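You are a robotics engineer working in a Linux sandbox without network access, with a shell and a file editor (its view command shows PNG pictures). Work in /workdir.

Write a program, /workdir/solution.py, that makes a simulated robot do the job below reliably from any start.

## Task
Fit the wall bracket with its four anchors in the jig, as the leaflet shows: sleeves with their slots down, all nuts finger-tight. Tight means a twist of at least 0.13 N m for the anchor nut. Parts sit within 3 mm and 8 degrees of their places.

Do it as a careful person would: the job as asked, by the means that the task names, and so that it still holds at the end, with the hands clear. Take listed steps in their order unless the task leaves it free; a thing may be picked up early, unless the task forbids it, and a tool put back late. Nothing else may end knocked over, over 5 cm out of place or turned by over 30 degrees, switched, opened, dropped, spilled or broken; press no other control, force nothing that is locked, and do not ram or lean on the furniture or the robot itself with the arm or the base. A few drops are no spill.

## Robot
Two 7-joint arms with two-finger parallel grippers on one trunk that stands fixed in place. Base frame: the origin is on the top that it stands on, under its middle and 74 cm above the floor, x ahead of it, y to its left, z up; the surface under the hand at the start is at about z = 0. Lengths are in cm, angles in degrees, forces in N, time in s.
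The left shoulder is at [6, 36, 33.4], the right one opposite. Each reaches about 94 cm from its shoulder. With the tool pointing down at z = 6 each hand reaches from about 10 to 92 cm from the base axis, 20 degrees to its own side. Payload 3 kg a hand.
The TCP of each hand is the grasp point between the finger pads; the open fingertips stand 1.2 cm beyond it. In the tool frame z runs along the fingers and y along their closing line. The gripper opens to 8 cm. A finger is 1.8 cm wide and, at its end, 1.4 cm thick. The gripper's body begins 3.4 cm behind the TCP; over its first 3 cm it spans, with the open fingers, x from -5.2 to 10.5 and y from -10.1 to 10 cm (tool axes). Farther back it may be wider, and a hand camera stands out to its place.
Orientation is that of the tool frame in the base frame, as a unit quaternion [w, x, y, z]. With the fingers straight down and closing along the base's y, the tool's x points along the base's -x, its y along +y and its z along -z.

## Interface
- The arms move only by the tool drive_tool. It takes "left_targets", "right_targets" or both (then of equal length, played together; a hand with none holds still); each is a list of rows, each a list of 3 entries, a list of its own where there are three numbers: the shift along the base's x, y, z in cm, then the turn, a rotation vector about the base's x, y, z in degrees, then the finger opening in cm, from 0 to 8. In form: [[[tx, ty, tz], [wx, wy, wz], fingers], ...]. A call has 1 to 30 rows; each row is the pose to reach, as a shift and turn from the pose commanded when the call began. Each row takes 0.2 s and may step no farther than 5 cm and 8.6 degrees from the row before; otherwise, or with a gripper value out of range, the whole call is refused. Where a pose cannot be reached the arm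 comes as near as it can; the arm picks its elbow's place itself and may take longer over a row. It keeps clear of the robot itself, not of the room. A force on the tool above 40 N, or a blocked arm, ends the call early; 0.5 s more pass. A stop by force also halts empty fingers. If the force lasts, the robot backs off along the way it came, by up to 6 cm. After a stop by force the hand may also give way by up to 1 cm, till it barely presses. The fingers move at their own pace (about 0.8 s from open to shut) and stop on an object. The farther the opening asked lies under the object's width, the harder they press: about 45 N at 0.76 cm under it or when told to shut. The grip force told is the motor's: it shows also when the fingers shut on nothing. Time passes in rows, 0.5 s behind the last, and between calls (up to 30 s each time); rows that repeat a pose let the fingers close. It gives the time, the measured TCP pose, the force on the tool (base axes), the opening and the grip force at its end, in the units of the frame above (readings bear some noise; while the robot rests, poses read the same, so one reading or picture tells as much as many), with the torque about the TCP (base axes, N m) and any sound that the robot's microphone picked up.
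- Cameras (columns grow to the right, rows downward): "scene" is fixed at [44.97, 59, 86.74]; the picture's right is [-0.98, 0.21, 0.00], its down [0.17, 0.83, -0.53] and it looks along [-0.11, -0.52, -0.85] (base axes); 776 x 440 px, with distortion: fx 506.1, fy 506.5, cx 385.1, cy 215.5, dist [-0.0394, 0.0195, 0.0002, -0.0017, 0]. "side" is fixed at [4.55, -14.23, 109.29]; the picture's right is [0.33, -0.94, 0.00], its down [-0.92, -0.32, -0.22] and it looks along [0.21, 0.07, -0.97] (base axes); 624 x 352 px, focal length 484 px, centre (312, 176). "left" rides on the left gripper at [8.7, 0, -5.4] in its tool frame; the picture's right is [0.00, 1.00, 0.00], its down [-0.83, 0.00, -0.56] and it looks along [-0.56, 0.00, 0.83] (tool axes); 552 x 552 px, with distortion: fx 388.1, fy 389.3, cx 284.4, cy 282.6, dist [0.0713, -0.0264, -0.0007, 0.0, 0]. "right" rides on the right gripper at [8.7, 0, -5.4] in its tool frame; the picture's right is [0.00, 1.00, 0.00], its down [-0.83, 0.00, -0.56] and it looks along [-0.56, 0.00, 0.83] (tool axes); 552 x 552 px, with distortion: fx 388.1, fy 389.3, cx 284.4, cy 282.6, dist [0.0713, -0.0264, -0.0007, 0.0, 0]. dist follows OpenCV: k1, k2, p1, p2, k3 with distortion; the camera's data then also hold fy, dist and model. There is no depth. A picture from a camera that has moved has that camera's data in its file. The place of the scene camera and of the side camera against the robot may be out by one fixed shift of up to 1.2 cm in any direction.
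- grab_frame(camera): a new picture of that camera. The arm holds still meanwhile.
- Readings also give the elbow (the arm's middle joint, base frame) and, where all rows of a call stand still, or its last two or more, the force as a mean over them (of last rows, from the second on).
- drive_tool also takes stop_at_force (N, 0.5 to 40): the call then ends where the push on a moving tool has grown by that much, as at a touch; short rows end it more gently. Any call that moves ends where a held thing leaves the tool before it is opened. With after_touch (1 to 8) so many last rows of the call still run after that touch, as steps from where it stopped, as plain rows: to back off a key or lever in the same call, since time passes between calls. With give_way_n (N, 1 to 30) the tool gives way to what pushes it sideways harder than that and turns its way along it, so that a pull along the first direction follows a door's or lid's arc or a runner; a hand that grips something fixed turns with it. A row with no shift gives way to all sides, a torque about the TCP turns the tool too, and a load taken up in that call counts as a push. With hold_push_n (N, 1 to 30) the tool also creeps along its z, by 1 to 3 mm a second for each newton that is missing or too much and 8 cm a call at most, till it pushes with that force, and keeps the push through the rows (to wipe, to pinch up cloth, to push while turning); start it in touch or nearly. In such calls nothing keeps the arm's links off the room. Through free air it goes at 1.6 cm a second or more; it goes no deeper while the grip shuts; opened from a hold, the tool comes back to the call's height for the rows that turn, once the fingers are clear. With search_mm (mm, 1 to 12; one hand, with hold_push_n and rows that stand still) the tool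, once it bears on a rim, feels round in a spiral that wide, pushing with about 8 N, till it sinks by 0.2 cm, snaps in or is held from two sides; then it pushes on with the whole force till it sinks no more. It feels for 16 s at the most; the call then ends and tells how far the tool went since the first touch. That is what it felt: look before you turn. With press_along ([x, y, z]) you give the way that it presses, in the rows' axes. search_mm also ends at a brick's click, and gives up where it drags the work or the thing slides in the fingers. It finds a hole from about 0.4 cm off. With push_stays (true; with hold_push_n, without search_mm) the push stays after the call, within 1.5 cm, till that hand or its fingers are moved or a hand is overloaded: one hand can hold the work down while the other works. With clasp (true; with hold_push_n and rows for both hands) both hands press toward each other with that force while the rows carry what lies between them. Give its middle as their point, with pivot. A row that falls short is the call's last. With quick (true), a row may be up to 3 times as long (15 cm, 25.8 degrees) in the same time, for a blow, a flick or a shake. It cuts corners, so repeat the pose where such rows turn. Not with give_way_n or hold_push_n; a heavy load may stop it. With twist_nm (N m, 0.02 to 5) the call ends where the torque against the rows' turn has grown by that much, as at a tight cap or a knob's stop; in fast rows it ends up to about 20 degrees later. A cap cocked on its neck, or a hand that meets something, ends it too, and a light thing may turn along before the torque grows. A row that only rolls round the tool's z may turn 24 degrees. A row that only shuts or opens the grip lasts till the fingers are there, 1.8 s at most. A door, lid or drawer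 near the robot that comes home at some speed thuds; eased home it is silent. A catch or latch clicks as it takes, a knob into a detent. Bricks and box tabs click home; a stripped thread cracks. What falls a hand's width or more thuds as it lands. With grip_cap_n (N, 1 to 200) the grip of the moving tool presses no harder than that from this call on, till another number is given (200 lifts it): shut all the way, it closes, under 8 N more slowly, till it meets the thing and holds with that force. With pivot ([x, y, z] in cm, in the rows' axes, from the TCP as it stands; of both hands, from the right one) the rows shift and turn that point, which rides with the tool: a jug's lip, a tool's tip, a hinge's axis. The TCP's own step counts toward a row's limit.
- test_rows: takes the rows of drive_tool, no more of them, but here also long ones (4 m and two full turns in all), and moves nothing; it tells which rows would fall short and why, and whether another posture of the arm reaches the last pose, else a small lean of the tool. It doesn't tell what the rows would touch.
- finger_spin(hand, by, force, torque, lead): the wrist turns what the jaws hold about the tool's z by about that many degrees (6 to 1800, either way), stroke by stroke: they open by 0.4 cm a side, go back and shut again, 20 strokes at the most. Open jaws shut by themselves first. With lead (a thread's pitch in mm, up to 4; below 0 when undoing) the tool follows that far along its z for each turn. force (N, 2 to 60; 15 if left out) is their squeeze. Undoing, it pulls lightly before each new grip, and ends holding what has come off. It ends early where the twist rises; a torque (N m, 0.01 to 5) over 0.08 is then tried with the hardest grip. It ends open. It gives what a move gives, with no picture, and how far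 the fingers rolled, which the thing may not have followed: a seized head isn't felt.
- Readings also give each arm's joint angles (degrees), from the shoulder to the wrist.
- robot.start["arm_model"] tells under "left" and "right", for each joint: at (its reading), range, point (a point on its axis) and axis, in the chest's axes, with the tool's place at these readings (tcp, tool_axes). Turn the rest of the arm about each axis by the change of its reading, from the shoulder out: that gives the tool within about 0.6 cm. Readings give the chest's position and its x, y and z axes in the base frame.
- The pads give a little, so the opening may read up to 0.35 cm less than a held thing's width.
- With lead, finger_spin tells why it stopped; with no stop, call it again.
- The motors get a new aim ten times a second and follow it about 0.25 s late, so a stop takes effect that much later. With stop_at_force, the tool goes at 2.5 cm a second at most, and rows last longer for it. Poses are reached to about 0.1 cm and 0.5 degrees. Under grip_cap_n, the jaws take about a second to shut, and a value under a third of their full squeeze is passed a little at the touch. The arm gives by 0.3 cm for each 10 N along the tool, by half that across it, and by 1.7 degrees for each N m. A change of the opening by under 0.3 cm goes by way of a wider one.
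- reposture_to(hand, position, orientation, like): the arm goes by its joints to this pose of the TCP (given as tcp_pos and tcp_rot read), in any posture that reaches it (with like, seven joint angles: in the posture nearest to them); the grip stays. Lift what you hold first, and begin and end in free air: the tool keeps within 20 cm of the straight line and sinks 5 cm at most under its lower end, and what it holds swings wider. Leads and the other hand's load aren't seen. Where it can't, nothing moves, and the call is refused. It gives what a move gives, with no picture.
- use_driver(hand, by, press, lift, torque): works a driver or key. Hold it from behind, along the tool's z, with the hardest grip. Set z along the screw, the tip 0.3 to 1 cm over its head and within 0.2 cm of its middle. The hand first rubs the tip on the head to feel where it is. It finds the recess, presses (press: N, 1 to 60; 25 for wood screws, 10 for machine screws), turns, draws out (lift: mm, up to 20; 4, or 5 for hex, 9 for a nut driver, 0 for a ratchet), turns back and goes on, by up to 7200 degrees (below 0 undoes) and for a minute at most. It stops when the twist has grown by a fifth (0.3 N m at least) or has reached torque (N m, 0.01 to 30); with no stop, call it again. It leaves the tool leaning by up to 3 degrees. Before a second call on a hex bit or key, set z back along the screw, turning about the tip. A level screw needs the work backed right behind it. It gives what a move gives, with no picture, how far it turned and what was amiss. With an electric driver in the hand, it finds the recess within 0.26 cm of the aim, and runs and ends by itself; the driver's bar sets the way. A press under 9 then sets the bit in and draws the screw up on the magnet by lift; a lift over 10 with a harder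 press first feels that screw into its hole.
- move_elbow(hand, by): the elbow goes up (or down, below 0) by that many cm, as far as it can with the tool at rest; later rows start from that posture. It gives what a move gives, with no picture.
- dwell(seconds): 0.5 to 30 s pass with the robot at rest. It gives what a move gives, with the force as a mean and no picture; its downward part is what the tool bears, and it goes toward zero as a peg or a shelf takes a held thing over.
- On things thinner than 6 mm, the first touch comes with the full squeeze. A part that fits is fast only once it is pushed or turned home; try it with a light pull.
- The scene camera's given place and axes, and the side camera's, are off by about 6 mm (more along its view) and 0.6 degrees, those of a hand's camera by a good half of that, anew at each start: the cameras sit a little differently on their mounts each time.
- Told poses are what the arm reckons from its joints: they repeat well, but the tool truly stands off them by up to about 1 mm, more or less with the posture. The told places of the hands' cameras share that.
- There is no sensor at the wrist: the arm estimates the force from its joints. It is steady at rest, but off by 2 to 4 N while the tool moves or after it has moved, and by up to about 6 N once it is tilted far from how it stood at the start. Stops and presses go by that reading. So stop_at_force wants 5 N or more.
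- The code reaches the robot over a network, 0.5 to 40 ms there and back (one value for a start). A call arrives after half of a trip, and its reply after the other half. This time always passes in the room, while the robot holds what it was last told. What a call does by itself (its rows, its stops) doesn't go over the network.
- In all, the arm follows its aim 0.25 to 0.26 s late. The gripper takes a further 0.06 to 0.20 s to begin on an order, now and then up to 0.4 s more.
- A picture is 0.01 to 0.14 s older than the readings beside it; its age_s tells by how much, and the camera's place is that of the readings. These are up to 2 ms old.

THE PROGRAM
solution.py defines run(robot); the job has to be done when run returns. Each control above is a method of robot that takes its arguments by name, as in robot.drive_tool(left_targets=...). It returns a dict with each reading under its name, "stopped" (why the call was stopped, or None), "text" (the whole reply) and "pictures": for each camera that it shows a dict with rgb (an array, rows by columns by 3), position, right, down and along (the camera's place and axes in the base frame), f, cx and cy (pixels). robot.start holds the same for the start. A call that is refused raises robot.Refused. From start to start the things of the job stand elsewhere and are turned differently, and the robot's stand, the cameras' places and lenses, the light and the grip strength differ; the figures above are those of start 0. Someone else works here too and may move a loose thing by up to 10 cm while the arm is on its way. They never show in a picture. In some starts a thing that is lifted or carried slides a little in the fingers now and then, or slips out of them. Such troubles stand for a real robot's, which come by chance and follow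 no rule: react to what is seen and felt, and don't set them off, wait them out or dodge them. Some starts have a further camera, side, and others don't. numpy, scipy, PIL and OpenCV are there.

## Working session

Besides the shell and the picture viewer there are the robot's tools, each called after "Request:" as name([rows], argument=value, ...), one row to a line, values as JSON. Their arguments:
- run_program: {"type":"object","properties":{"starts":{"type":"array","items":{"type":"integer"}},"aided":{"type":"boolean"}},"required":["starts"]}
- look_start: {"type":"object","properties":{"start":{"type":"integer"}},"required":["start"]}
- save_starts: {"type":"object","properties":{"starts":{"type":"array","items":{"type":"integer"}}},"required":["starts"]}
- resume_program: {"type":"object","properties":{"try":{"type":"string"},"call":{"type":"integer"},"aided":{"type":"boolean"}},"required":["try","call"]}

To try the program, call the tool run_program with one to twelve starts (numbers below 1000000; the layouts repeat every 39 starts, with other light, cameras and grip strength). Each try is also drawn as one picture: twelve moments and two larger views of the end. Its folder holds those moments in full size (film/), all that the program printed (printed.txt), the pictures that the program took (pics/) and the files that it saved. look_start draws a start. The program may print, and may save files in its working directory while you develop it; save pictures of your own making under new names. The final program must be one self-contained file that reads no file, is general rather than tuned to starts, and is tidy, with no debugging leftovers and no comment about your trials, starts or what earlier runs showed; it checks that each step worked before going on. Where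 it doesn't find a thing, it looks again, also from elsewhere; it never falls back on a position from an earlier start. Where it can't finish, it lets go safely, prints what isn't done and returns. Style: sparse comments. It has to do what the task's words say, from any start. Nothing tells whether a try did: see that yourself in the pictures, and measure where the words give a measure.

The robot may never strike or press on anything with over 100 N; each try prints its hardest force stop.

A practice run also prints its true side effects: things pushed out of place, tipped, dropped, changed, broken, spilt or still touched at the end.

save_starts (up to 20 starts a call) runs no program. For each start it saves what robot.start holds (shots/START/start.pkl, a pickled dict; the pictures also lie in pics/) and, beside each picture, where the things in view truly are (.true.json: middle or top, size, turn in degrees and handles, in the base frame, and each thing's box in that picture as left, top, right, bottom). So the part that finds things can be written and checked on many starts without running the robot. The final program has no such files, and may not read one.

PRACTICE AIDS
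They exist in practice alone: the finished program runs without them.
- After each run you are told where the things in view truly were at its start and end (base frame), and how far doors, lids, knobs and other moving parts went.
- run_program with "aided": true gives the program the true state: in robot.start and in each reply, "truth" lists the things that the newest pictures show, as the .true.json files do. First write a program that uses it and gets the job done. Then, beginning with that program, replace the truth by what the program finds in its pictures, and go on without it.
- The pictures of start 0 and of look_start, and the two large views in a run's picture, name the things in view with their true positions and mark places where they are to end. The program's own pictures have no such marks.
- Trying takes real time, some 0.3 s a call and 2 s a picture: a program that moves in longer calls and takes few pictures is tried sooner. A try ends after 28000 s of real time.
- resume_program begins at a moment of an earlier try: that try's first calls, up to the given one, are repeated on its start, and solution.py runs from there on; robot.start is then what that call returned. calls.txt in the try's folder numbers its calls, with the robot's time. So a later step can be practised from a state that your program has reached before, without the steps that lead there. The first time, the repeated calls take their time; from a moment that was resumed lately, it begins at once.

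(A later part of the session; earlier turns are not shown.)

```bash
cd /workdir/dev; cat p5.py
```

```text
KINDS = ('bolt', 'sleeve', 'bracket', 'washer', 'nut')
GRIP_AT = {'bolt': 8.3, 'sleeve': 4.9, 'bracket': 3.1, 'washer': 0.125, 'nut': 0.5}
WIDTH = {'bolt': 1.12, 'sleeve': 1.57, 'bracket': 3.22, 'washer': 2.5, 'nut': 1.86}
SYMMETRY = {'bolt': 60, 'sleeve': 20, 'bracket': 180, 'washer': 20, 'nut': 20}
RELEASE = {'bolt': DECK, 'sleeve': 4.0, 'bracket': SEAT['bracket'], 'washer': 9.9, 'nut': TIP - 0.1}
PITCHES = {0: 0.0, 10: 0.7, -10: 0.7, 20: 1.0, -20: 1.2, 30: 1.5, 40: 2.0, 48: 2.5, 56: 3.0, 65: 3.8}
AIMS = ((0, 0), (0, 0), (0.13, 0), (-0.13, 0), (0, 0.12), (0, -0.12))
PAD = np.array([0, 0, 0.3])
CRUISE, SINK, FAR_SIDE, MOST_FOLDED = 2.3, 3.5, 69.0, 168.0
LEAD, NUT_HOLD, NUT_GAP, PRIED = 0.175, 1.42, 2.7, 1.95
# A nut's corners pry the fingers apart at about 0.009 N m for each newton of the squeeze.
SPIN_GRIP, TIGHTENING_GRIPS = 5, (14, 32)


class Site:
    """What stands where."""

    def __init__(self):
        self.jig, self.leaflet, self.boards = None, None, {}
        self.loose, self.fitted = [], {}
        self.lean = np.zeros((4, 3))

    def corners(self, kind):
        return [0] if kind == 'bracket' else range(4)

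    def vacant(self, kind):
        return [corner for corner in self.corners(kind) if (kind, corner) not in self.fitted]

    def due(self):
        """The kind of part whose turn it is, or None when all are in."""
        return next((kind for kind in KINDS if self.vacant(kind)), None)

    def covers(self, kind, corner):
        """The fitted places that lie over this one."""
        return [(k, c) for k, c in self.fitted if KINDS.index(k) > KINDS.index(kind) and (c == corner or 'bracket' in (k, kind))]

    def fit(self, part, corner):
        seat = self.seat(part.kind, corner)
        self.fitted[part.kind, corner] = Part('nut', at_height(part.pos, seat.pos[2]), rz(part.yaw)) if part.kind == 'nut' else seat

    def seat(self, kind, corner, jig=None, z=None):
        """A part in its place in the jig, on the bolts as they were last seen to stand."""
        jig = self.jig if jig is None else jig
        sockets = placed(CORNERS, jig)
        tips, yaw = sockets + self.lean * (kind != 'bolt'), jig[3] + 30 * (kind == 'bolt')
        if kind == 'bracket':
            arms, middle = sockets - sockets.mean(0), tips.mean(0)
            yaw += np.degrees(np.cross(arms, tips - middle)[:, 2].sum() / (arms ** 2).sum())
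        else:
            middle = tips[corner]
        return Part(kind, at_height(middle, (SEAT[kind] if z is None else z) + jig[2]), rz(yaw))

    def assembly(self, before):
        """The parts that may be in the jig by the time that one of this kind has its turn."""
        return [self.seat(kind, corner) for kind in KINDS[:max(1, KINDS.index(before))] for corner in self.corners(kind)]

    def parts(self):
        return self.loose + list(self.fitted.values())

    def cloud(self, without=None, parts=None):
        """Points on everything that the hand has to keep clear of."""
        parts = self.parts() if parts is None else parts
        points = [placed(JIG_POINTS, self.jig), MAST_POINTS] + [board_points(*board) for board in self.boards.items()]
        points += [] if self.leaflet is None else [leaflet_points(self.leaflet)]
        return np.vstack(points + [solid(part) for part in parts if part is not without])

    def height(self, R, gap, held=None):
        """The height of the TCP at which the hand and its load pass over all the work."""
        return max([TIP] + [part.top[2] for part in self.fitted.values()]) + CRUISE + lowest(R, gap, held)

    def floor(self, part):
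        """The level that the fingertips have to stay above."""
        bottom = solid(part)[:, 2].min()
        if part.kind == 'washer' and RAIL - 0.3 < bottom < RAIL + 0.5:
            return bottom - (RAIL - DECK)
        if part.tilt > 8 and not part.lying:
            return max(bottom, 0)
        return min((0.0, DECK, RAIL, 3.2, SEAT['washer']), key=lambda z: abs(z - bottom))

    def on_jig(self, part):
        return within(solid(part), self.jig, JIG_HALF).any()


class Grip:
    """One way of taking a part: the tool's pose, and the way there from above."""

    def __init__(self, arm, part, p, R, style, q, cost):
        self.arm, self.part, self.p, self.R, self.q, self.cost = arm, part, p, R, q, cost
        self.style, self.width, self.gap = style, style.width, style.width + style.slack
        self.held, self.route = self.gripped(part, p, R), None

    def gripped(self, part, p, R):
        """The part in the tool frame, once the closing fingers have turned it their way."""
        pivot, swing = p + R @ PAD, rz(self.style.skew)
        return part.carried(pivot - swing @ pivot, swing).carried(-p @ R, R.T)


# Yaws come with costs of their own. Shift moves the grip along the level, lift upward, back along the fingers, down along the part.
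# A pinch has the fingertips on the floor. With a skew, the fingers turn a lying part by that angle as they close.
Style = namedtuple('Style', 'cost pitch yaws width slack shift lift back down skew pinch', defaults=(1.4, 0, 0, 0, 0, 0, False))
LEANS = ((50, 0, 0), (42, 0, 0.7), (-25, 180, 2.0), (-12, 180, 2.5), (0, 180, 3.0), (0, 0, 4.0), (25, 0, 4.0), (25, 180, 4.0),
         (35, 0, 4.5), (38, 180, 5.0), (50, 180, 5.0), (60, 0, 5.5), (60, 180, 6.0))


def lying_styles(part):
    """Grips on a bolt or a sleeve that lies or leans."""
    width, downs = WIDTH[part.kind], (0, 1, 2, 3, 4) + (5, 5.5) * (part.kind == 'bolt')
    styles = [Style(cost + 0.6 * down + 2 * lift, pitch, [(yaw, 0)], width, down=down, lift=lift, back=1.4 * lift)
              for pitch, yaw, cost in LEANS for down in downs for lift in (0, 0.4)]
    for skew in (25, -25, 45, -45, 60, -60) if part.tilt > 80 else ():
        slack = 0.7 + (width + 1.8 * abs(np.sin(np.radians(skew)))) / np.cos(np.radians(skew)) - width
        styles += [Style(6 + abs(skew) / 10 + abs(pitch) / 25 + lift, pitch, [(skew, 0), (skew + 180, 0)], width, slack, down=down, lift=lift, skew=skew)
                   for pitch in (0, 22, 38, 52) for down in downs[::2] for lift in (0, 0.35)]
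    if part.kind == 'sleeve':
        styles += [Style(6 + pitch / 25 + lift, pitch, [(90, 0), (270, 0)], LENGTH['sleeve'], lift=lift)
                   for pitch in (0, 20, 35, 48, 60) for lift in (0, 0.4)]
    return styles


def grip_styles(part, floor):
    width, both = WIDTH[part.kind], [(0, 0), (180, 0)]
    across = [(90, 0), (270, 0)]
    if part.kind == 'washer' and part.tilt > 20:
        styles = [Style(1 + cost, pitch, both, width, lift=lift) for pitch, cost in PITCHES.items() for lift in (0, 0.3)]
    elif part.lying and part.kind == 'nut':
        styles = [Style(cost + abs(shift), pitch, both, 2.1, shift=shift)
                  for pitch, cost in ((45, 0), (30, 0.5), (0, 1.5)) for shift in (0, -0.6, 0.6)]
        styles += [Style(5 + lift, 0, across, LENGTH['nut'], lift=lift) for lift in (0, DECK)]
    elif part.lying:
        styles = lying_styles(part)
    elif part.kind == 'nut':
        yaws = [(a, (0.3, 0.9, 0.6, 0, 0.6, 0.9)[a // 10 % 6]) for a in range(0, 360, 10)]
        styles = [Style(cost + 3 * abs(shift), pitch, yaws, width, shift=shift)
                  for pitch, cost in PITCHES.items() if pitch < 50 for shift in (0, -0.55, 0.55)]
        styles += [Style(4 + 3 * abs(shift), pitch, yaws, width, shift=shift, lift=0.3)
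                   for pitch in (0, 20, 40, 44) for shift in (0, -0.55, 0.55, -0.85)]
    elif part.kind == 'washer':
        yaws = [(a, 0) for a in range(0, 360, 8)]
        styles = [Style(1.2 + abs(pitch) / 5, pitch, yaws, width, lift=part.pos[2] - floor, pinch=True) for pitch in (0, 8, -8)]
        styles += [Style(4 + pitch / 10, pitch, yaws, width, shift=0.6, lift=part.pos[2] - floor, pinch=True) for pitch in (18, 30, 45)]
        styles += [Style(cost, pitch, yaws, width) for pitch, cost in PITCHES.items() if pitch < 50 and part.pos[2] > floor + 0.5]
    else:
        yaws = both if part.kind == 'bracket' else [(a, 0) for a in range(0, 360, 12)]
        styles = [Style(cost, pitch, yaws, width) for pitch, cost in PITCHES.items() if abs(pitch) != 10 or part.kind == 'bracket']
        styles += [style._replace(cost=style.cost + 0.9, back=0.65) for style in styles if style.pitch >= 30 and part.kind != 'bracket']
    return styles + [style._replace(cost=style.cost + 1.2, slack=0.7) for style in styles if not style.skew]


def grip_point(part, R, style, floor):
    """Where the TCP is to be."""
    inside = np.array([0, 0, 0.85]) if part.kind in RINGS and part.tilt <= 20 else PAD + style.back * UP
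    p = (part.middle if style.width > 5 else part.pos + part.axis * (GRIP_AT[part.kind] - style.down)) - R @ inside
    short = floor + style.lift + 0.15 + 0.9 * abs(R[2, 0]) + 1.2 * abs(R[2, 2]) - p[2]
    corner = np.clip(R[2, 0], -0.6, 0.6) * (short > 0 and part.kind == 'nut')
    return p + max(short, 0) * UP + unit(at_height(R[:, 0], 0)) * (style.shift + 0.7 * corner)


def at_rest(part):
    """How a part comes to rest that is let go of just over the table."""
    if abs(part.axis[2]) > 0.55:
        return Part(part.kind, at_height(part.middle, 0), rz(heading(part.rot[:, 0])))
    return part.carried(-solid(part)[:, 2].min() * UP, np.eye(3))


def samples(route, step=1.5):
    return np.vstack([route[:1]] + [np.linspace(a, b, int(norm(b - a) / step) + 2)[1:] for a, b in zip(route, route[1:])])


def foremost(p, R, gap):
    return (p[:, :1] + R[:, 0] @ hand_corners(gap).T).max(1)


def has_room(cloud, part):
    """Whether a part can lie in its place without running into the cloud."""
    points = solid(part)
    cloud = cloud[(cloud[:, 2] > points[:, 2].min() + 0.3) & (cloud[:, 2] < points[:, 2].max() + 2.5)]
    return not len(cloud) or cKDTree(cloud[:, :2]).query(points[:, :2])[0].min() > 0.3


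def load_is_clear(cloud, held, p, R):
    """Whether a held part passes over the cloud at all these poses."""
    points = (solid(held)[::3] @ R.transpose(0, 2, 1) + p[:, None]).reshape(-1, 3)
    cloud = cloud[cloud[:, 2] > points[:, 2].min() - 0.2]
    return not len(cloud) or cKDTree(cloud * [1, 1, 0.7]).query(points * [1, 1, 0.7])[0].min() > 0.6


class Planner:
    """Chooses arms, grips and ways."""

    def __init__(self, site, arms):
        self.site, self.arms = site, arms
        self.failed, self.barred, self.shunned = [], [], []

    def rate(self, arm, p, R, gap, cloud, seed=None):
        q, cost = arm.rate(p, R, gap, cloud, seed)
        cost[foremost(p, R, gap) > FAR_SIDE] = np.inf
        for grips, near, alike in ((self.failed, 0.4, 2.5), (self.barred, 1.2, np.inf)):
            for grip in (grip for grip in grips if grip.arm is arm):
                cost += np.where(norm(p - grip.p) < 2, np.where(norm(rotvec(R @ grip.R.T)) < 14, alike, near), 0)
        return q, cost

    def grips(self, part, cloud, style):
        """The grips of one style that the hand has room for and an arm can reach."""
        start = part.yaw if part.kind in ('bracket', 'nut') else heading(part.axis) * (part.tilt > 20)
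        R = np.array([tool(start + yaw, style.pitch) for yaw, _ in style.yaws])
        p = np.array([grip_point(part, rotation, style, self.site.floor(part)) for rotation in R])
        roomy = np.nonzero(hand_room(cloud, p, R, style.width, 0.1) > 0)[0]
        for arm in self.arms if len(roomy) else ():
            for k, q, cost in zip(roomy, *self.rate(arm, p[roomy], R[roomy], style.width + style.slack, cloud)):
                cost += style.cost + style.yaws[k][1] + 0.4 * arm.parked + np.abs(q - arm.joints()).max() / 400
                grip = Grip(arm, part, p[k], R[k], style, q, cost)
                if np.isfinite(cost) and (not style.skew or has_room(cloud, grip.held.carried(p[k], R[k]))):
                    yield grip

    def way_up(self, grip, cloud):
        """Finds the grip's way between the part and the travelling height."""
        arm, part, p, R = grip.arm, grip.part, grip.p, grip.R
        lift = p + UP * (0.6 if part.lying or part.pos[2] < 0.6 else {'bolt': 2.6, 'sleeve': 1.9}.get(part.kind, 0.6))
        top, outward = self.site.height(R, grip.gap, grip.held), unit(at_height(p - arm.base, 0))
        crowd = np.vstack([cloud, solid(part)])
        for way in (UP, -R[:, 2], unit(UP + outward), unit(UP + 2.2 * outward)):
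            bend = lift + way * min(12, (top - lift[2]) / way[2])
            route = np.array([p, lift, bend, at_height(bend, top)])
            path = samples(route)
            turns = np.tile(R, (len(path), 1, 1))
            q, cost = self.rate(arm, path, turns, grip.gap, crowd, grip.q)
            aloft = path[:, 2] > lift[2] + 0.01
            if np.isfinite(cost).all() and (way[2] > 0.999 or load_is_clear(cloud, grip.held, path[aloft], turns[aloft])):
                grip.route, grip.q = route, q[-1]
                return True
        return False

    def best_grip(self, parts, usable=lambda grip: True, scenery=None, limit=np.inf, square=False):
        """The cheapest grip on any of the parts that has a way up and is usable; a square one is deep and along the part's axis."""
        styles = [(style, part) for part in parts for style in grip_styles(part, self.site.floor(part))
                  if style.cost < limit and not (square and (style.pitch or style.lift or part.tilt > 4))]
        styles.sort(key=lambda pair: pair[0].cost)
        clouds, waiting = {part: self.site.cloud(part, scenery) for part in parts}, []
        for (style, part), bound in zip(styles, [style.cost for style, _ in styles[1:]] + [limit]):
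            waiting = sorted(waiting + list(self.grips(part, clouds[part], style)), key=lambda grip: grip.cost)
            while waiting and waiting[0].cost < min(bound + 0.4 * (bound > style.cost), limit):
                grip = waiting.pop(0)
                if self.way_up(grip, clouds[grip.part]) and usable(grip):
                    return grip
        return None

    def deliveries(self, arm, held, p, R, cloud, extra):
        """Those poses at which a held part can be let go of, the best first, with the posture at the travelling height."""
        gap = max(WIDTH[held.kind], abs(held.axis[1]) * LENGTH[held.kind]) + 0.8
        q, cost = self.rate(arm, p, R, gap, cloud)
        cost = cost + extra + np.abs(q - arm.joints()).max(1) / 300
        if held.kind == 'nut' and p[0, 2] > TIP:
            cost += arm.roll_left(q, 1) / 50 + np.where(q[:, 3] > MOST_FOLDED, np.inf, 0)
        for k in np.argsort(cost)[:min(np.isfinite(cost).sum(), 8)]:
            path = samples(np.array([p[k], at_height(p[k], self.site.height(R[k], gap, held))]), 2.5)
            turns = np.tile(R[k], (len(path), 1, 1))
            postures, costs = self.rate(arm, path, turns, gap, cloud, q[k])
            if np.isfinite(costs).all() and (held.kind != 'bracket' or p[k, 2] > TIP or load_is_clear(cloud, held, path, turns)):
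                yield p[k], R[k], postures[-1]

    def insertion(self, arm, held, corner, without=None):
        """How a held part is brought into its place, or None."""
        seat = self.site.seat(held.kind, corner, arm.jig, RELEASE[held.kind])
        options = list(itertools.product((0, 1.5, 3.0) if held.kind == 'sleeve' else (0,), range(0, 360, SYMMETRY[held.kind])))
        R, higher = np.array([rz(a) @ seat.rot @ held.rot.T for _, a in options]), np.array(options)[:, 0]
        p = seat.pos - R @ held.pos + np.outer(higher, UP)
        return next(self.deliveries(arm, held, p, R, self.site.cloud(without), higher / 2), None)

    def nut_grip(self, nut):
        """The arm, posture and pose in which to take a nut on its bolt, with room to turn it."""
        R = np.array([tool(nut.yaw + 30 + a) for a in range(0, 360, 60)])
        p, options = np.tile(nut.pos + NUT_HOLD * UP, (6, 1)), []
        cloud = self.site.cloud(parts=self.site.loose + [part for part in self.site.fitted.values() if part.kind != 'washer'])
        for arm in self.arms:
            q, cost = self.rate(arm, p, R, NUT_GAP, cloud)
            cost += 2 * arm.parked + 5 * (arm.roll_left(q, -1) < 120) + 5 * (q[:, 3] > MOST_FOLDED) + np.abs(q - arm.joints()).max(1) / 200
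            options += [(cost[k], arm, q[k], p[k], R[k]) for k in np.nonzero(np.isfinite(cost))[0]]
        if not options:
            raise Trouble('no hand can get at a nut on its bolt')
        return min(options, key=lambda option: option[0])[1:]

    def serving(self, kind):
        """The arms that reach the next place for a kind of part with their fingers down."""
        seat = self.site.seat(kind, self.site.vacant(kind)[0])
        p, R = np.tile(at_height(seat.pos, TIP + 1), (4, 1)), np.array([tool(yaw) for yaw in range(0, 360, 90)])
        postures = (arm.kin.solve(p, R, arm.seeds(p, R), 24) for arm in self.arms)
        return [arm for arm, (q, solved) in zip(self.arms, postures) if (solved & (q[:, 3] < MOST_FOLDED)).any()] or self.arms

    def free_spots(self, arm, kind, near, without=None):
        """Open places on the table within the arm's easy reach, the best ones first."""
        site, size = self.site, 8.5 if kind == 'bracket' else 1.5
        spots = lattice((20, 2), (50, 2), (0, 1)) + at_height(site.jig, 0)
        cloud = site.cloud(without)
        low, tall = (cKDTree(cloud[cloud[:, 2] > z, :2]).query(spots[:, :2])[0] for z in (0.05, 4.0))
        assembly = norm(np.maximum(np.abs((spots - at_height(site.jig, 0)) @ rz(site.jig[3]))[:, :2] - PLATE_HALF, 0))
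        own, other = (norm(spots[:, :2] - one.base[:2]) for one in (arm, arm.other))
        cost = (norm(spots - near) / 40 + np.clip(size + 3.5 - low, 0, 9) + np.clip(8 - tall, 0, 9) / 2
                + np.clip(10 - assembly, 0, 9) / 2 + np.clip(30 - own, 0, 99) / 2 + np.clip(own - 62, 0, 99) / 4
                + np.clip(24 - other, 0, 99) / 2 + np.clip(20 - spots[:, 0], 0, 99) / 4)
        if arm not in self.serving(kind):
            cost += np.clip(30 - other, 0, 99) / 2 + np.clip(other - 62, 0, 99) / 4
        cost[(low < size + 1.2) | (assembly < 6)] = np.inf
        for place in self.shunned:
            cost[norm(spots - place) < 13 + size] = np.inf
        chosen = []
        for k in np.argsort(cost)[:min(np.isfinite(cost).sum(), 200)]:
            if all(norm(spots[k] - spot) > 5 for spot in chosen):
                chosen.append(spots[k])
        return chosen[:6]

    def deposit(self, arm, held, near, without=None):
        """Where and how to set a held part down, as upright as the hand can turn it, so that it is easy to take again."""
        site, ring = self.site, held.kind in RINGS
        natural = wrap(np.degrees(np.arctan2(held.axis[0], -held.axis[2])), 180 if ring else 360)
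        options = [(natural, 0)] + [(pitch, 2 + abs(pitch - natural) / 15) for pitch in (-25, -12, 0, 25, 45) if ring]
        if abs(held.axis[1]) > 0.7:
            options = [(0, 0)]
        elif abs(natural) > 30 and not ring:
            options += [(wrap(natural + 90, 180), 3)]
        R = np.array([tool(yaw, pitch) for pitch, _ in options for yaw in range(0, 360, 30)])
        drop = np.maximum(lowest(R, WIDTH[held.kind] + 0.8) + 0.08, -(R[:, 2] @ solid(held).T).min(1))
        later = site.assembly(held.kind) + [part for part in site.loose if part is not without and KINDS.index(part.kind) > KINDS.index(held.kind)]
        fallback, serving = None, self.serving(held.kind)
        for spot in self.free_spots(arm, held.kind, near, without):
            p = np.c_[spot[:2] - (R @ held.middle)[:, :2], drop]
            for found in self.deliveries(arm, held, p, R, site.cloud(without), np.repeat([cost for _, cost in options], 12)):
                part, fallback = at_rest(held.carried(*found[:2])), fallback or found
                if self.best_grip([part], lambda grip: grip.arm in serving, later, 1.4 + 1.2 * (part.kind == 'washer')):
                    return found
                if not part.lying:
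                    break
        return fallback

    def line(self, arm, start, goal, cloud, sag=np.inf):
        """The tool's poses on the joints' straight way, lifted by sag at most to pass over the work; None where it isn't clear."""
        q = np.linspace(start, goal, int(np.abs(goal - start).max()) + 2)
        p, R = arm.kin.forward(q)[:2]
        lift = np.maximum(self.site.height(R, arm.opening, arm.held) - p[:, 2], 0)
        p[:, 2] += lift
        steps = np.maximum(norm(np.diff(p, axis=0)) / 3.8, norm(rotvec(R[1:] @ R[:-1].transpose(0, 2, 1))) / 7.0)
        k = np.unique(np.searchsorted(np.cumsum(steps), np.arange(1, steps.sum() - 0.3, 0.95)))
        q, p, R = q[k], p[k], R[k]
        if not len(k) or (lift.max() <= sag and min(arm.body_room(p, R).min() + 0.3, arm.link_room(q, cloud).min() + 1) > 0
                          and hand_room(cloud, p, R, arm.opening).min() > 0 and foremost(p, R, arm.opening).max() < FAR_SIDE + 1
                          and (arm.held is None or load_is_clear(cloud, arm.held, p, R))):
            return list(zip(p, R))
        return None

    def flight(self, arm, goal):
        """Tool poses that lead high over the work to a posture, or None."""
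        cloud, start = self.site.cloud(), arm.nominal()
        for via in ([], [arm.hub(start)], [arm.hub(goal)], [arm.hub(start), arm.hub(goal)], [arm.hub(start, 0), arm.hub(goal, 0)]):
            stops = [start, *via, goal]
            legs = [self.line(arm, a, b, cloud) for a, b in zip(stops, stops[1:])]
            if all(leg is not None for leg in legs):
                return sum(legs, [])
        return None

    def aloft(self, arm, q, cloud):
        """A posture and its pose over that of q, high enough for a move by the joints, or None."""
        p, R = arm.kin.forward(q)[:2]
        p[:, 2] = np.maximum(p[:, 2], self.site.height(R, arm.opening, arm.held) + SINK)
        for out in (0, 5, -5):
            place = p + out * unit(at_height(p[0] - arm.base, 0))
            posture, solved = arm.kin.solve(place, R, q, 24)
            if solved[0] and arm.body_room(place, R)[0] > 0 and hand_room(cloud, place, R, arm.opening)[0] > 0:
                return posture[0], place[0], R[0]
        return None

    def swing(self, arm, goal):
        """The two ends of a clear move by the joints, or None."""
        cloud = self.site.cloud()
        ends = [self.aloft(arm, q, cloud) for q in (arm.joints(), goal)]
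        return ends if all(ends) and self.line(arm, ends[0][0], ends[1][0], cloud, 0) is not None else None
```

```bash
cd /workdir/dev; sed -n 300,350p p6.py; cat run_d.py; cat tail.py; cat lg.sh
```

```text
            for corner in (corner for corner in site.corners(kind) if not site.covers(kind, corner)):
                part = self.seated(tracers, kind, corner, 0.05 if site.fitted.pop((kind, corner), None) else 0)
                if part:
                    site.fit(part, corner)
                elif kind == 'nut':
                    self.tightened.pop(corner, None)
        hanging = [perched(tracers, site.seat('washer', corner, self.arm.jig)) for corner in site.vacant('washer') if site.due() == 'washer']
        note('  hanging?', *hanging)
        return [part for part in hanging if part.score > 0.36]

    # Handling

    def approach(self, grip):
        """Brings the open fingers round the part; gives the part as seen, or None if it has to be planned for anew."""
        arm, part, R = grip.arm, grip.part, grip.R
        self.use(arm)
        arm.opening = grip.gap
        self.travel(grip.q, grip.route[-1], R)
        if not arm.can_follow([(point, R) for point in grip.route[-2::-1]]):
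            raise Unreached(f'a {part.kind} is out of reach')
        if abs(arm.read('finger_gap') - grip.gap) > 0.2:
            arm.fingers(grip.gap)
        tracers, route = [], grip.route
        for near in (False, True):
            if near:
                self.way_out = route[1:]
                arm.follow([(point, R) for point in route[-2:1:-1] if point[2] > above[2]] + [(above, R)], rest=1)
            tracers.append(Tracer(arm.look()))
            seen = recognise(tracers, part)
            note('  seen', seen, seen.middle - grip.part.middle)
            awkward = part.kind in RINGS and part.tilt > 20 or self.site.on_jig(part)
            if seen.score < least_score(part) - (0.13 if awkward else 0.05):
                raise Trouble(f'a {part.kind} is no longer where it was')
            swing = rz(wrap(seen.yaw - grip.part.yaw, 60) if part.lying or part.kind in ('bracket', 'nut') else 0)
            reverse = part.kind == 'sleeve' and slot_side(tracers, seen) < -0.25 * len(tracers)
            if reverse and not part.lying:
                raise Trouble('a sleeve stands upside down')
            if reverse or norm(seen.middle - grip.part.middle) > 0.6 or norm(rotvec(swing)) > 10:
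                self.site.loose[self.site.loose.index(grip.part)] = flipped(seen) if reverse else seen
                self.withdraw()
                return None
            part, R = seen, swing @ grip.R
            route = grip.route + at_height(seen.middle + swing @ (grip.p - grip.part.middle) - grip.p, 0)
            above = route[1] + unit(route[2] - route[1]) * max(0.3, 3.2 - norm(route[1] - route[0]))
        self.way_out = route[1:]
        arm.follow([(point, R) for point in (above, route[1])], step=1.0, stop_at_force=10)
        arm.follow([(point, R) for point in steps(route[1], route[0], [route[0][2]])], rest=1, stop_at_force=10)
        if arm.pose()[0][2] > route[0][2] + 0.2:
            raise Trouble(f'the fingers met something on the way to a {part.kind}')
        return part

CHANCE = dict(bolt=.5, sleeve=.5, bracket=.35, washer=.4, nut=.5)
def run(robot):
    global grip_styles
    rng = np.random.default_rng(int(robot.start['pictures']['left']['rgb'].sum()))
    job = _S['job'] = Job(Spy(robot)); site = job.site; dropped = set(); last = {}; fails = [0]
    plain = grip_styles
    def styles(part, floor):
        S = plain(part, floor)
        if not last.get('force'): return S
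        if part.kind in RODS and part.lying: return [s._replace(cost=s.cost + 20 * (not (abs(s.skew) >= last['force'] or s.width > 5 and s.pitch >= last['force']))) for s in S]
        return [s._replace(cost=s.cost + 20 * (s.pinch and s.pitch < min(last['force'], 45) - 10)) for s in S]
    pick, install, survey, recover = job.pick, job.install, job.survey, job.recover
    def pick2(grip):
        last['grip'] = grip; note('  style', grip.style._replace(yaws=0)); return pick(grip)
    best = job.planner.best_grip
    def best2(parts, usable=lambda grip: True, scenery=None, limit=np.inf, square=False):
        global grip_styles
        grip_styles = styles if scenery is None and not job.planner.failed else plain
        try: return best(parts, usable, scenery, limit, square)
        finally: grip_styles = plain
    job.planner.best_grip = best2
    def install2(corner):
        arm = job.arm; kind = arm.held.kind
        if (kind, corner) not in dropped and rng.uniform() < CHANCE[kind]:
            p, R = arm.pose(); route = last['grip'].route
            if rng.uniform() < .55:
                path = samples(route, .5); k = rng.integers(3, len(path)); how = 'lift'
                arm.follow([(x, R) for x in path[:k - 1:-2]] + [(path[k], R)], rest=1)
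                job.way_out = route[1:]
            else:
                p1, R1, q = job.planner.insertion(arm, arm.held, corner); how = 'travel'
                p1 = at_height(p1, site.height(R1, arm.opening, arm.held)); job.travel(q, p1, R1)
                d = at_height(p - p1, 0); x = p1 + unit(d) * min(norm(d), rng.uniform(0, 16))
                if np.isfinite(job.planner.rate(arm, x[None], R1[None], 3, site.cloud())[1][0]): arm.move(x, R1, rest=1)
            dropped.add((kind, corner)); note('DROP', kind, corner, how, arm.held.carried(*arm.pose()))
            arm.let_go(arm.width + 1); arm.drive([(np.zeros(3), np.zeros(3))] * 5); fails[0] = 0; last['kind'] = kind
            last['force'] = rng.choice([0, 0, 25, 45, 60]); job.planner.failed.clear()
            raise Trouble('let go')
        dropped.add((kind, corner)); install(corner); fails[0] = 0
        if kind == 'nut' and len(site.vacant('nut')) < 3: raise KeyError('enough')
    def recover2():
        fails[0] += 1
        if fails[0] > 4: raise KeyError('stuck')
        n = len(_S['pics']); recover(); seen = {}
        for pic in _S['pics'][n:]:
            for t in pic['truth'] or []:
                if t['name'].split()[-1] == last.get('kind'): seen[tuple(np.round(t['centre'], 0))] = t
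        for t in seen.values():
            near = min(site.parts(), key=lambda p: norm(p.middle - t['centre']) + 2 * (p.kind != last['kind']))
            if near not in site.fitted.values() and (t['tilt'] > 3 or last['kind'] not in RODS and abs(t['centre'][2] - 2.12) > .1) or norm(near.middle - t['centre']) > .4:
                note('LANDED', last['kind'], t['centre'], 'y', t['yaw'], 't', t['tilt'], 'found', near, 'off %.2f' % norm(near.middle - t['centre']))
    job.pick, job.install, job.recover = pick2, install2, recover2
    try:
        job.prepare(); job.assemble()
    except KeyError as e: print('END', e, len(site.fitted))
    except Exception:
        note(traceback.format_exc()); _print(traceback.format_exc()[-300:])
    checkpoint(job, 'end')


import pickle, time, traceback, os
np.set_printoptions(precision=2, suppress=True, linewidth=250)
_log = open('log.txt', 'w'); _t0 = time.time(); _S = {'pics': [], 'calls': 0, 'clock': 0}
def note(*a): _log.write(' '.join(map(str, a)) + '\n'); _log.flush()
_print = print
def print(*a): note('PRINT', *a); 'let go' in str(a) or _print(*a)
Part.__repr__ = lambda s: '<%s %s y%.0f t%.0f s%.2f>' % (s.kind, s.middle, s.yaw, s.tilt, s.score)
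def remarks(r):
    x = [l[:150] for l in r['text'].split('\n') if not l.startswith(('left_', 'right_', 'chest', 'clock', 'left joints', 'right joints', 'taken'))]
    return '#%d %.0fs %s' % (_S['calls'], time.time() - _t0, x or '')
class Spy:
    def __init__(s, robot): s.robot = robot; s.start = robot.start; s.Refused = robot.Refused
    def __getattr__(s, name):
        def call(**kw):
            _S['calls'] += 1
            try: r = getattr(s.robot, name)(**kw)
            except s.robot.Refused as e: note('  REFUSED', name, e); raise
            _S['clock'] = r.get('clock', _S['clock'])
            if name == 'grab_frame':
                job = _S['job']; arm = job.arm; pic = {k: v for k, v in r['pictures'][kw['camera']].items() if k != 'rgb'}
                _S['pics'].append(dict(call=_S['calls'], pic=pic, hand=kw['camera'], tcp=np.array(r.get(arm.hand + '_tcp_pos', arm.pose()[0])), gap=arm.read('finger_gap'), truth=r.get('truth'), held=arm.held and (arm.held.kind, arm.held.pos, arm.held.rot), by=[f.name for f in traceback.extract_stack()[-8:-3]]))
                if r.get('truth') and job.site.jig is not None:
                    T = [t for t in r['truth'] if 'block' not in t['name'] and 'jig' not in t['name'] and (norm(np.array(t['centre'][:2]) - arm.pose()[0][:2]) < 4.5 or 'bracket' in t['name'] and t['centre'][2] > 9) and 'survey' not in _S['pics'][-1]['by']]
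                    if T: note('    TRUTH', *['%s %s y%d t%d' % (t['name'].split()[-1], t['centre'], t['yaw'], t['tilt']) for t in T])
            return r
        return call
def dump(job):
    P = lambda p: (p.kind, p.pos, p.rot, p.score)
    site = job.site
    return dict(jig=site.jig, leaflet=site.leaflet, boards=dict(site.boards), loose=[P(p) for p in site.loose], fitted={k: P(p) for k, p in site.fitted.items()}, lean=site.lean.copy(),
                arms=[dict(offset=a.mount.offset, gain=a.mount.gain, jig=a.jig, held=a.held and P(a.held), width=a.width, cap=a.cap, opening=a.opening, parked=a.parked) for a in job.arms],
                arm=job.arms.index(job.arm), surveys=job.surveys, readings={k: v for k, v in job.arm.readings.items() if k not in ('pictures', 'truth')}, calls=_S['calls'], clock=_S['clock'], way_out=job.way_out, tightened=dict(job.tightened))
def restore(job, d):
    site = job.site; site.jig, site.leaflet, site.lean = d['jig'], d['leaflet'], d['lean']; site.boards.update(d['boards'])
    site.loose = [Part(*p) for p in d['loose']]; site.fitted = {k: Part(*p) for k, p in d['fitted'].items()}
    for a, e in zip(job.arms, d['arms']):
        a.mount.offset, a.mount.gain, a.jig, a.held, a.width, a.opening, a.parked = e['offset'], e['gain'], e['jig'], e['held'] and Part(*e['held']), e['width'], e['opening'], e['parked']
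    for a, e in zip(job.arms, d['arms']): a.cap = e.get('cap', 200)
    job.tightened = d.get('tightened', {})
    job.arm, job.surveys, job.way_out = job.arms[d['arm']], d['surveys'], d['way_out']
def checkpoint(job, *tag):
    _S.setdefault('states', []).append((tag, dump(job))); note('CHECKPOINT', len(_S['states']) - 1, *tag, 'call', _S['calls'], 'clock', _S['clock'])
    save()
def save(): pickle.dump({k: v for k, v in _S.items() if k != 'job'}, open('record.pkl', 'wb'))
_advance = Job.advance
def _adv(self, kind):
    checkpoint(self, 'advance', kind); t = time.process_time(); _advance(self, kind); note('cpu', round(time.process_time() - t, 1))
Job.advance = _adv
#!/bin/bash
# lg.sh run from to [all]
sed -n "$2,$3p" /workdir/runs/$1/log.txt | if [ -z "$4" ]; then grep -av "^  call\|^  test\|^cpu"; else grep -av "^  test\|^cpu\|grab_frame"; fi | sed "s/'head pan[^]]*\]',\?//; s/'stops so far[^']*',\?//; s/  */ /g; s/\[ /[/g; s/ \[\]$//; s/ call //; s/drive_tool/dr/; s/reposture_to/rp/; s/; the commanded pose.*//; s/the force on the tool changed by as much as was asked/touch/; s/ \(#[0-9]*\) [0-9]*s/ \1/" | cut -c1-${W:-200}
```

```bash
cd /workdir/runs; for s in 444 432 466; do echo "== $s"; grep "^DROP\|^LANDED\|^PRINT\|relocated\|style\|in fingers\|lowered\|^pick" 024_start$s/log.txt | cut -c1-210 | head -48; done
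```

```text
== 444
  style Style(cost=0.0, pitch=0, yaws=0, width=1.86, slack=1.4, shift=0, lift=0, back=0, down=0, skew=0, pinch=False)
pick right <nut [26.17 21.54  1.59] y26 t0 s0.73> yaw 56 pitch 0 cost 2.51 [ 70.71  24.8    0.   114.2    0.    40.98  14.37]
  in fingers nut [-0.06  0.02 -0.02  0.02  0.6  -0.65] 0.59 grid [ 0.    0.06 -0.08  0.    1.5   0.  ] 0.55
  style Style(cost=0.0, pitch=0, yaws=0, width=1.86, slack=1.4, shift=0, lift=0, back=0, down=0, skew=0, pinch=False)
pick right <nut [33.64 20.89  1.61] y42 t0 s0.70> yaw 62 pitch 0 cost 2.63 [ 64.11  28.07   0.   108.77   0.    43.15   2.5 ]
  in fingers nut [-0.06  0.02  0.04  0.03  0.52  0.02] 0.55 grid [0.  0.  0.  0.  1.5 0. ] 0.54
  style Style(cost=0.0, pitch=0, yaws=0, width=1.12, slack=1.4, shift=0, lift=0, back=0, down=0, skew=0, pinch=False)
pick right <bolt [25.58 33.6   5.81] y-0 t0 s0.64> yaw -240 pitch 0 cost 0.15 [ 74.31  37.68   0.    80.98  -0.    61.33 -45.69]
  in fingers bolt [ 0.01  0.05  0.05  0.13 -0.17 -4.88] 0.38 grid [0.06 0.06 0.   0.   0.   0.  ] 0.38
  lowered bolt 0 short -0.13 off [0.03 0.12]
  style Style(cost=1.0, pitch=20, yaws=0, width=1.12, slack=1.4, shift=0, lift=0, back=0, down=0, skew=0, pinch=False)
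pick right <bolt [26.33 38.53  5.78] y-0 t0 s0.55> yaw -36 pitch 20 cost 1.42 [68.4  45.05  3.7  70.95 19.22 59.51 97.71]
  in fingers bolt [ 0.03  0.01  0.08 -0.08 -0.29 10.45] 0.52 grid [ 0.    0.    0.08  0.    0.   10.  ] 0.49
  lowered bolt 1 short -0.15 off [-0.04  0.01]
  style Style(cost=1.2, pitch=-20, yaws=0, width=1.12, slack=1.4, shift=0, lift=0, back=0, down=0, skew=0, pinch=False)
pick right <bolt [27.01 43.48  5.75] y0 t0 s0.59> yaw 84 pitch -20 cost 1.45 [ 73.93  47.93   1.23  69.68   3.38  42.69 -11.49]
DROP bolt 2 lift <bolt [27.04 43.47 12.74] y-0 t0 s0.00>
PRINT Trying again: let go
  style Style(cost=1.0, pitch=20, yaws=0, width=1.12, slack=1.4, shift=0, lift=0, back=0, down=0, skew=0, pinch=False)
pick left <bolt [27.71 48.44  5.77] y-0 t0 s0.60> yaw 24 pitch 20 cost 1.79 [-29.65 -31.52   1.02 165.49  -1.25  65.96  -4.18]
  in fingers bolt [ 0.04  0.02  0.02  0.13 -0.81 23.58] 0.5 grid [-0.06  0.    0.08  0.    0.   20.  ] 0.52
  lowered bolt 2 short -0.07 off [ 0.08 -0.06]
  style Style(cost=1.2, pitch=-20, yaws=0, width=1.12, slack=1.4, shift=0, lift=0, back=0, down=0, skew=0, pinch=False)
pick right <bolt [27.07 43.59  5.81] y0 t0 s0.56> yaw 84 pitch -20 cost 2.02 [ 73.92  48.23   1.22  69.15   3.38  42.93 -11.5 ]
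DROP bolt 3 travel <bolt [28.87 12.87 17.65] y-30 t0 s0.00>
PRINT Trying again: let go
  relocated <bolt [31.75  6.02  1.29] y-70 t101 s0.67> <bolt [31.69  6.03  1.62] y-70 t102 s0.69>
LANDED bolt [31.7, 6.0, 1.4] y 110.0 t 101 found <bolt [31.69  6.03  1.62] y-70 t102 s0.69> off 0.22
  style Style(cost=23.7, pitch=-12, yaws=0, width=1.12, slack=1.4, shift=0, lift=0, back=0.0, down=2, skew=0, pinch=False)
pick left <bolt [31.69  6.03  1.62] y-70 t102 s0.69> yaw -250 pitch -12 cost 24.62 [  49.87    1.8     1.4   146.45   -5.65   43.26 -194.21]
  in fingers bolt [ 0.06  0.04 -0.08  0.01 -0.18  8.79] 0.52 grid [ 0.    0.06  0.    0.    0.   10.  ] 0.56
  style Style(cost=8.5, pitch=0, yaws=0, width=1.12, slack=np.float64(1.655137053916988), shift=0, lift=0, back=0, down=0, skew=25, pinch=False)
pick left <bolt [ 33.96 -24.     1.06] y-30 t90 s0.52> yaw -185 pitch 0 cost 8.56 [  63.31   37.37    0.     92.96   -0.     49.67 -121.5 ]
  in fingers bolt [ 0.   -0.01  0.43  0.02 12.78 -9.8 ] 0.26 grid [  0.06   0.     0.4    0.    13.5  -10.  ] 0.18
  lowered bolt 3 short 1.01 off [0.01 0.  ]
  in fingers bolt [ 0.01 -0.03  0.41  0.02 12.65 -5.13] 0.25 grid [  0.06   0.     0.4    0.    13.5  -10.  ] 0.18
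  lowered bolt 3 short 1.02 off [ 0.01 -0.03]
  in fingers bolt [ -0.01  -0.02   0.44   0.01  12.25 -12.49] 0.25 grid [ -0.06  -0.06   0.48   0.    12.   -10.  ] 0.18
  lowered bolt 3 short 1.02 off [0.04 0.07]
  in fingers bolt [  0.    -0.01   0.42   0.02  12.99 -10.35] 0.25 grid [ -0.06  -0.06   0.48   0.    13.5  -10.  ] 0.18
  lowered bolt 3 short 1.0 off [-0.02 -0.13]
  in fingers bolt [ -0.01  -0.01   0.45   0.    12.06 -11.24] 0.25 grid [ -0.06  -0.06   0.48   0.    12.   -10.  ] 0.19
  lowered bolt 3 short 1.01 off [-0.05  0.02]
  in fingers bolt [ 0.02 -0.04  0.28  0.    1.22  0.  ] 0.17 grid [  0.    -0.06   0.48   0.    15.   -10.  ] 0.18
  lowered bolt 3 short 1.02 off [0.06 0.01]
PRINT Trying again: a bolt did not go into its place
  in fingers bolt [-0.01 -0.01  0.45  0.   11.86 -8.28] 0.24 grid [ -0.06   0.     0.48   0.    12.   -10.  ] 0.17
LANDED bolt [28.7, 13.1, 17.4] y 81.0 t 3 found <bolt [35.22 12.84  5.88] y30 t0 s0.00> off 13.24
== 432
  style Style(cost=0.0, pitch=0, yaws=0, width=1.86, slack=1.4, shift=0, lift=0, back=0, down=0, skew=0, pinch=False)
pick left <nut [42.6  17.12  0.41] y14 t0 s0.69> yaw -76 pitch 0 cost 0.86 [ 27.31  -1.79  -0.   154.18   0.    27.61 -49.01]
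  in fingers nut [ 0.    0.01 -0.04 -0.01 -2.17  0.87] 0.57 grid [0. 0. 0. 0. 0. 0.] 0.59
  style Style(cost=1.0, pitch=20, yaws=0, width=1.86, slack=1.4, shift=0, lift=0, back=0, down=0, skew=0, pinch=False)
pick left <nut [30.97  6.35  0.65] y44 t19 s0.74> yaw 64 pitch 20 cost 2.62 [ 36.66  -6.26  12.21 159.31  48.07  26.97  69.33]
  in fingers nut [ 0.07 -0.06 -0.19 -0.07 -1.91 -0.3 ] 0.51 grid [ 0.   -0.06 -0.16  0.    0.    0.  ] 0.5
  style Style(cost=1.0, pitch=20, yaws=0, width=1.12, slack=1.4, shift=0, lift=0, back=0, down=0, skew=0, pinch=False)
pick right <bolt [22.18 34.34  5.82] y0 t0 s0.53> yaw -36 pitch 20 cost 1.63 [70.06 34.11  4.17 89.56 21.24 51.54 96.78]
DROP bolt 0 lift <bolt [22.16 34.4  13.73] y0 t0 s0.00>
PRINT Trying again: let go
  relocated <bolt [23.29 34.    5.81] y-12 t23 s0.46> <bolt [23.33 33.98  5.91] y-12 t22 s0.55>
LANDED bolt [23.6, 33.9, 6.0] y -46.0 t 18 found <bolt [23.33 33.98  5.91] y-12 t22 s0.55> off 0.30
  style Style(cost=1.0, pitch=20, yaws=0, width=1.12, slack=1.4, shift=0, lift=0, back=0, down=0, skew=0, pinch=False)
pick right <bolt [21.45 39.24  5.83] y0 t0 s0.51> yaw -24 pitch 20 cost 1.47 [72.09 46.19  3.19 68.32 19.53 63.93 89.84]
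  in fingers bolt [  0.    -0.01   0.03   0.06   0.25 -32.15] 0.48 grid [  0.06   0.     0.     0.     0.   -30.  ] 0.44
  in fingers bolt [ 0.01  0.01 -0.    0.   -0.04 -1.1 ] 0.52 grid [0. 0. 0. 0. 0. 0.] 0.52
  lowered bolt 0 short -0.16 off [0.03 0.05]
  style Style(cost=1.5, pitch=30, yaws=0, width=1.12, slack=1.4, shift=0, lift=0, back=0, down=0, skew=0, pinch=False)
pick right <bolt [20.7  44.17  5.9 ] y-0 t0 s0.43> yaw -24 pitch 30 cost 2.29 [70.93 61.6   5.29 43.25 26.31 72.97 89.96]
DROP bolt 1 travel <bolt [29.09 26.01 17.62] y30 t0 s0.00>
PRINT Trying again: let go
  relocated <bolt [32.01 21.52  1.87] y-73 t92 s0.66> <bolt [32.   21.49  2.12] y-73 t92 s0.60>
LANDED bolt [32.0, 21.4, 2.0] y 18.0 t 92 found <bolt [32.   21.49  2.12] y-73 t92 s0.60> off 0.15
LANDED bolt [23.6, 33.9, 5.9] y -46.0 t 18 found <bolt [24.2  33.38  4.69] y0 t0 s0.35> off 1.44
  style Style(cost=21.5, pitch=42, yaws=0, width=1.12, slack=1.4, shift=0, lift=0.4, back=0.5599999999999999, down=0, skew=0, pinch=False)
pick left <bolt [32.   21.49  2.12] y-73 t92 s0.60> yaw -73 pitch 42 cost 22.45 [ 37.08   4.34   7.12 143.82 -20.4   71.38 -15.18]
  in fingers bolt [ -0.21  -0.    -0.04   0.01 -16.43  -8.94] 0.4 grid [ -0.3   0.    0.    0.  -15.  -10. ] 0.29
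  style Style(cost=0.0, pitch=0, yaws=0, width=1.12, slack=1.4, shift=0, lift=0, back=0, down=0, skew=0, pinch=False)
pick left <bolt [31.93 -5.98  4.7 ] y-129 t0 s0.00> yaw -120 pitch 0 cost 0.16 [ 58.31   0.43  -0.   137.04  -0.    42.53 -61.69]
  in fingers bolt [-0.08 -0.02  0.05  0.09 -0.18  5.67] 0.41 grid [ 0.   -0.06  0.    0.    0.   10.  ] 0.38
  lowered bolt 1 short -0.09 off [ 0.   -0.02]
  style Style(cost=0.0, pitch=0, yaws=0, width=1.12, slack=1.4, shift=0, lift=0, back=0, down=0, skew=0, pinch=False)
pick right <bolt [24.2  33.38  4.69] y0 t0 s0.35> yaw -228 pitch 0 cost 0.77 [ 75.31  36.49  -0.    82.94  -0.    60.57 -56.69]
  style Style(cost=0.0, pitch=0, yaws=0, width=1.12, slack=1.4, shift=0, lift=0, back=0, down=0, skew=0, pinch=False)
pick right <bolt [24.66 34.1   4.69] y-0 t0 s0.34> yaw -228 pitch 0 cost 0.23 [ 75.11  38.18  -0.    80.1   -0.    61.72 -56.89]
PRINT Trying again: a bolt is no longer where it was
LANDED bolt [23.6, 33.9, 5.9] y -46.0 t 18 found <bolt [24.65 33.68  4.73] y-0 t0 s0.35> off 1.59
  style Style(cost=0.0, pitch=0, yaws=0, width=1.12, slack=1.4, shift=0, lift=0, back=0, down=0, skew=0, pinch=False)
pick right <bolt [24.65 33.68  4.73] y-0 t0 s0.35> yaw -204 pitch 0 cost 1.07 [ 75.02  37.33  -0.    81.52  -0.    61.14 -80.98]
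PRINT Trying again: a bolt is no longer where it was
LANDED bolt [23.6, 33.9, 5.9] y -46.0 t 18 found <bolt [24.16 33.65  4.68] y0 t0 s0.34> off 1.36
  style Style(cost=0.0, pitch=0, yaws=0, width=1.12, slack=1.4, shift=0, lift=0, back=0, down=0, skew=0, pinch=False)
pick right <bolt [24.16 33.65  4.68] y0 t0 s0.34> yaw 36 pitch 0 cost 1.77 [75.41 36.98 -0.   82.12 -0.   60.9  39.41]
PRINT Trying again: a bolt is no longer where it was
  relocated <bolt [23.32 33.99  5.93] y-12 t23 s0.47> <bolt [23.34 33.97  5.97] y-11 t22 s0.54>
LANDED bolt [23.6, 33.9, 5.9] y -46.0 t 18 found <bolt [23.34 33.97  5.97] y-11 t22 s0.54> off 0.28
  style Style(cost=0.0, pitch=50, yaws=0, width=1.12, slack=1.4, shift=0, lift=0, back=0.0, down=0, skew=0, pinch=False)
pick left <bolt [23.34 33.97  5.97] y-11 t22 s0.54> yaw -11 pitch 50 cost 0.68 [  8.06 -16.84   0.81 158.1   -1.53  88.71  -1.56]
== 466
  relocated <sleeve [39.66 38.85  1.06] y98 t90 s0.70> <sleeve [39.66 38.85  0.85] y100 t90 s0.74>
  style Style(cost=0.0, pitch=0, yaws=0, width=1.86, slack=1.4, shift=0, lift=0, back=0, down=0, skew=0, pinch=False)
pick left <nut [30.    0.4   1.69] y42 t0 s0.65> yaw -48 pitch 0 cost 2.07 [ 55.99   0.83   0.01 150.95  -0.    28.22   8.34]
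  in fingers nut [-0.06 -0.01  0.04 -0.03  0.69  0.06] 0.56 grid [0. 0. 0. 0. 3. 0.] 0.55
  style Style(cost=0.0, pitch=0, yaws=0, width=1.12, slack=1.4, shift=0, lift=0, back=0, down=0, skew=0, pinch=False)
pick right <bolt [19.55 21.91  5.84] y0 t0 s0.65> yaw -252 pitch 0 cost 0.59 [ 76.83  15.74   0.   115.94   0.    48.31 -31.18]
  in fingers bolt [ -0.04   0.02   0.03  -0.16  -0.38 -11.04] 0.39 grid [  0.     0.06   0.     0.     0.   -10.  ] 0.4
  lowered bolt 0 short -0.04 off [ 0.04 -0.01]
  style Style(cost=0.0, pitch=0, yaws=0, width=1.12, slack=1.4, shift=0, lift=0, back=0, down=0, skew=0, pinch=False)
pick right <bolt [16.98 17.62  5.81] y-0 t0 s0.56> yaw -240 pitch 0 cost 0.04 [ 78.42   8.6    0.   126.21   0.    45.19 -41.59]
DROP bolt 1 travel <bolt [27.27  3.63 17.63] y-29 t0 s0.00>
PRINT Trying again: let go
  relocated <bolt [19.5   8.01  0.71] y145 t91 s0.59> <bolt [19.43  8.03  0.97] y145 t93 s0.63>
  relocated <sleeve [39.27 38.81  0.77] y100 t90 s0.62> <sleeve [39.61 38.84  0.91] y99 t90 s0.77>
LANDED bolt [19.4, 8.0, 0.8] y -123.0 t 92 found <bolt [19.43  8.03  0.97] y145 t93 s0.63> off 0.18
  style Style(cost=0.0, pitch=0, yaws=0, width=1.12, slack=1.4, shift=0, lift=0, back=0, down=0, skew=0, pinch=False)
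pick right <bolt [22.1  26.16  5.86] y-0 t0 s0.53> yaw -252 pitch 0 cost 0.6 [ 75.47  23.16   0.   104.63   0.    52.21 -32.54]
  in fingers bolt [-0.01  0.03 -0.1  -0.25 -0.28 22.48] 0.36 grid [-0.06  0.06 -0.08  0.    0.   20.  ] 0.35
  lowered bolt 1 short 0.14 off [-0.04  0.04]
  style Style(cost=0.0, pitch=0, yaws=0, width=1.12, slack=1.4, shift=0, lift=0, back=0, down=0, skew=0, pinch=False)
pick right <bolt [24.68 30.46  5.78] y0 t0 s0.59> yaw -228 pitch 0 cost 0.15 [ 74.3   31.36  -0.    91.47   0.    57.17 -57.71]
  in fingers bolt [-0.07  0.05  0.04  0.02  0.05  2.44] 0.42 grid [0.   0.06 0.   0.   0.   0.  ] 0.4
  lowered bolt 2 short -0.07 off [-0.06 -0.01]
  style Style(cost=10.5, pitch=0, yaws=0, width=1.12, slack=np.float64(2.963919189857866), shift=0, lift=0, back=0, down=4, skew=-45, pinch=False)
pick right <bolt [19.43  8.03  0.97] y145 t93 s0.63> yaw -260 pitch 0 cost 10.56 [ 72.56   5.03   0.01 145.39  -0.    29.58 -27.85]
  in fingers bolt [ 0.09  0.03 -0.09 -0.05 -0.48 -0.13] 0.54 grid [ 0.18  0.06 -0.16  0.    0.    0.  ] 0.53
  style Style(cost=12.37, pitch=38, yaws=0, width=1.12, slack=np.float64(2.963919189857866), shift=0, lift=0.35, back=0, down=0, skew=-45, pinch=False)
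pick left <bolt [ 38.09 -19.99   1.07] y-60 t90 s0.54> yaw -105 pitch 38 cost 14.72 [ 68.18  60.03  -1.77  51.57 -21.04  99.22 -35.66]
PRINT Trying again: a bolt slipped out of the fingers
  relocated <sleeve [39.44 38.83  0.83] y94 t89 s0.67> <sleeve [39.66 38.86  0.86] y100 t90 s0.76>
LANDED bolt [41.1, -19.2, 0.8] y -18.0 t 92 found <bolt [ 42.52 -17.09   4.7 ] y0 t0 s0.46> off 4.65
  style Style(cost=0.0, pitch=0, yaws=0, width=1.12, slack=1.4, shift=0, lift=0, back=0, down=0, skew=0, pinch=False)
pick left <bolt [ 42.52 -17.09   4.7 ] y0 t0 s0.46> yaw -156 pitch 0 cost 0.14 [  55.47   23.51    0.    104.11    0.     52.39 -100.53]
PRINT Trying again: a bolt is no longer where it was
  relocated <bolt [ 41.25 -19.16   0.62] y-107 t93 s0.53> <bolt [ 41.12 -19.21   0.89] y-108 t93 s0.59>
  relocated <sleeve [39.68 38.85  0.81] y98 t90 s0.74> <sleeve [39.68 38.85  0.84] y100 t90 s0.77>
LANDED bolt [41.1, -19.2, 0.8] y -18.0 t 92 found <bolt [ 41.12 -19.21   0.89] y-108 t93 s0.59> off 0.09
  style Style(cost=1.5, pitch=42, yaws=0, width=1.12, slack=1.4, shift=0, lift=0.4, back=0.5599999999999999, down=0, skew=0, pinch=False)
pick left <bolt [ 41.12 -19.21   0.89] y-108 t93 s0.59> yaw -108 pitch 42 cost 4.38 [ 69.36  62.4   -1.95  48.27 -24.48 102.43 -38.35]
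  in fingers bolt [-0.    0.05  0.08 -0.03  0.47 -7.87] 0.28 grid [  0.     0.     0.08   0.     0.   -10.  ] 0.28
  lowered bolt 3 short -0.66 off [-0.02 -0.03]
  in fingers bolt [  0.01   0.05   0.09  -0.14   0.01 -29.38] 0.24 grid [  0.     0.06   0.08   0.     0.   -30.  ] 0.27
  lowered bolt 3 short -0.71 off [ 0. -0.]
  in fingers bolt [ -0.02   0.03   0.11  -0.05  -0.36 -26.72] 0.23 grid [  0.     0.     0.08   0.     0.   -30.  ] 0.25
  lowered bolt 3 short -0.69 off [-0.03  0.06]
  in fingers bolt [  0.     0.05   0.1   -0.09  -0.36 -32.2 ] 0.29 grid [ -0.06   0.06   0.16   0.     0.   -30.  ] 0.27
  lowered bolt 3 short -0.67 off [ 0.03 -0.04]
  in fingers bolt [ -0.01   0.06   0.11  -0.44  -1.39 -31.56] 0.24 grid [ -0.06   0.06   0.16   0.     0.   -30.  ] 0.25
```

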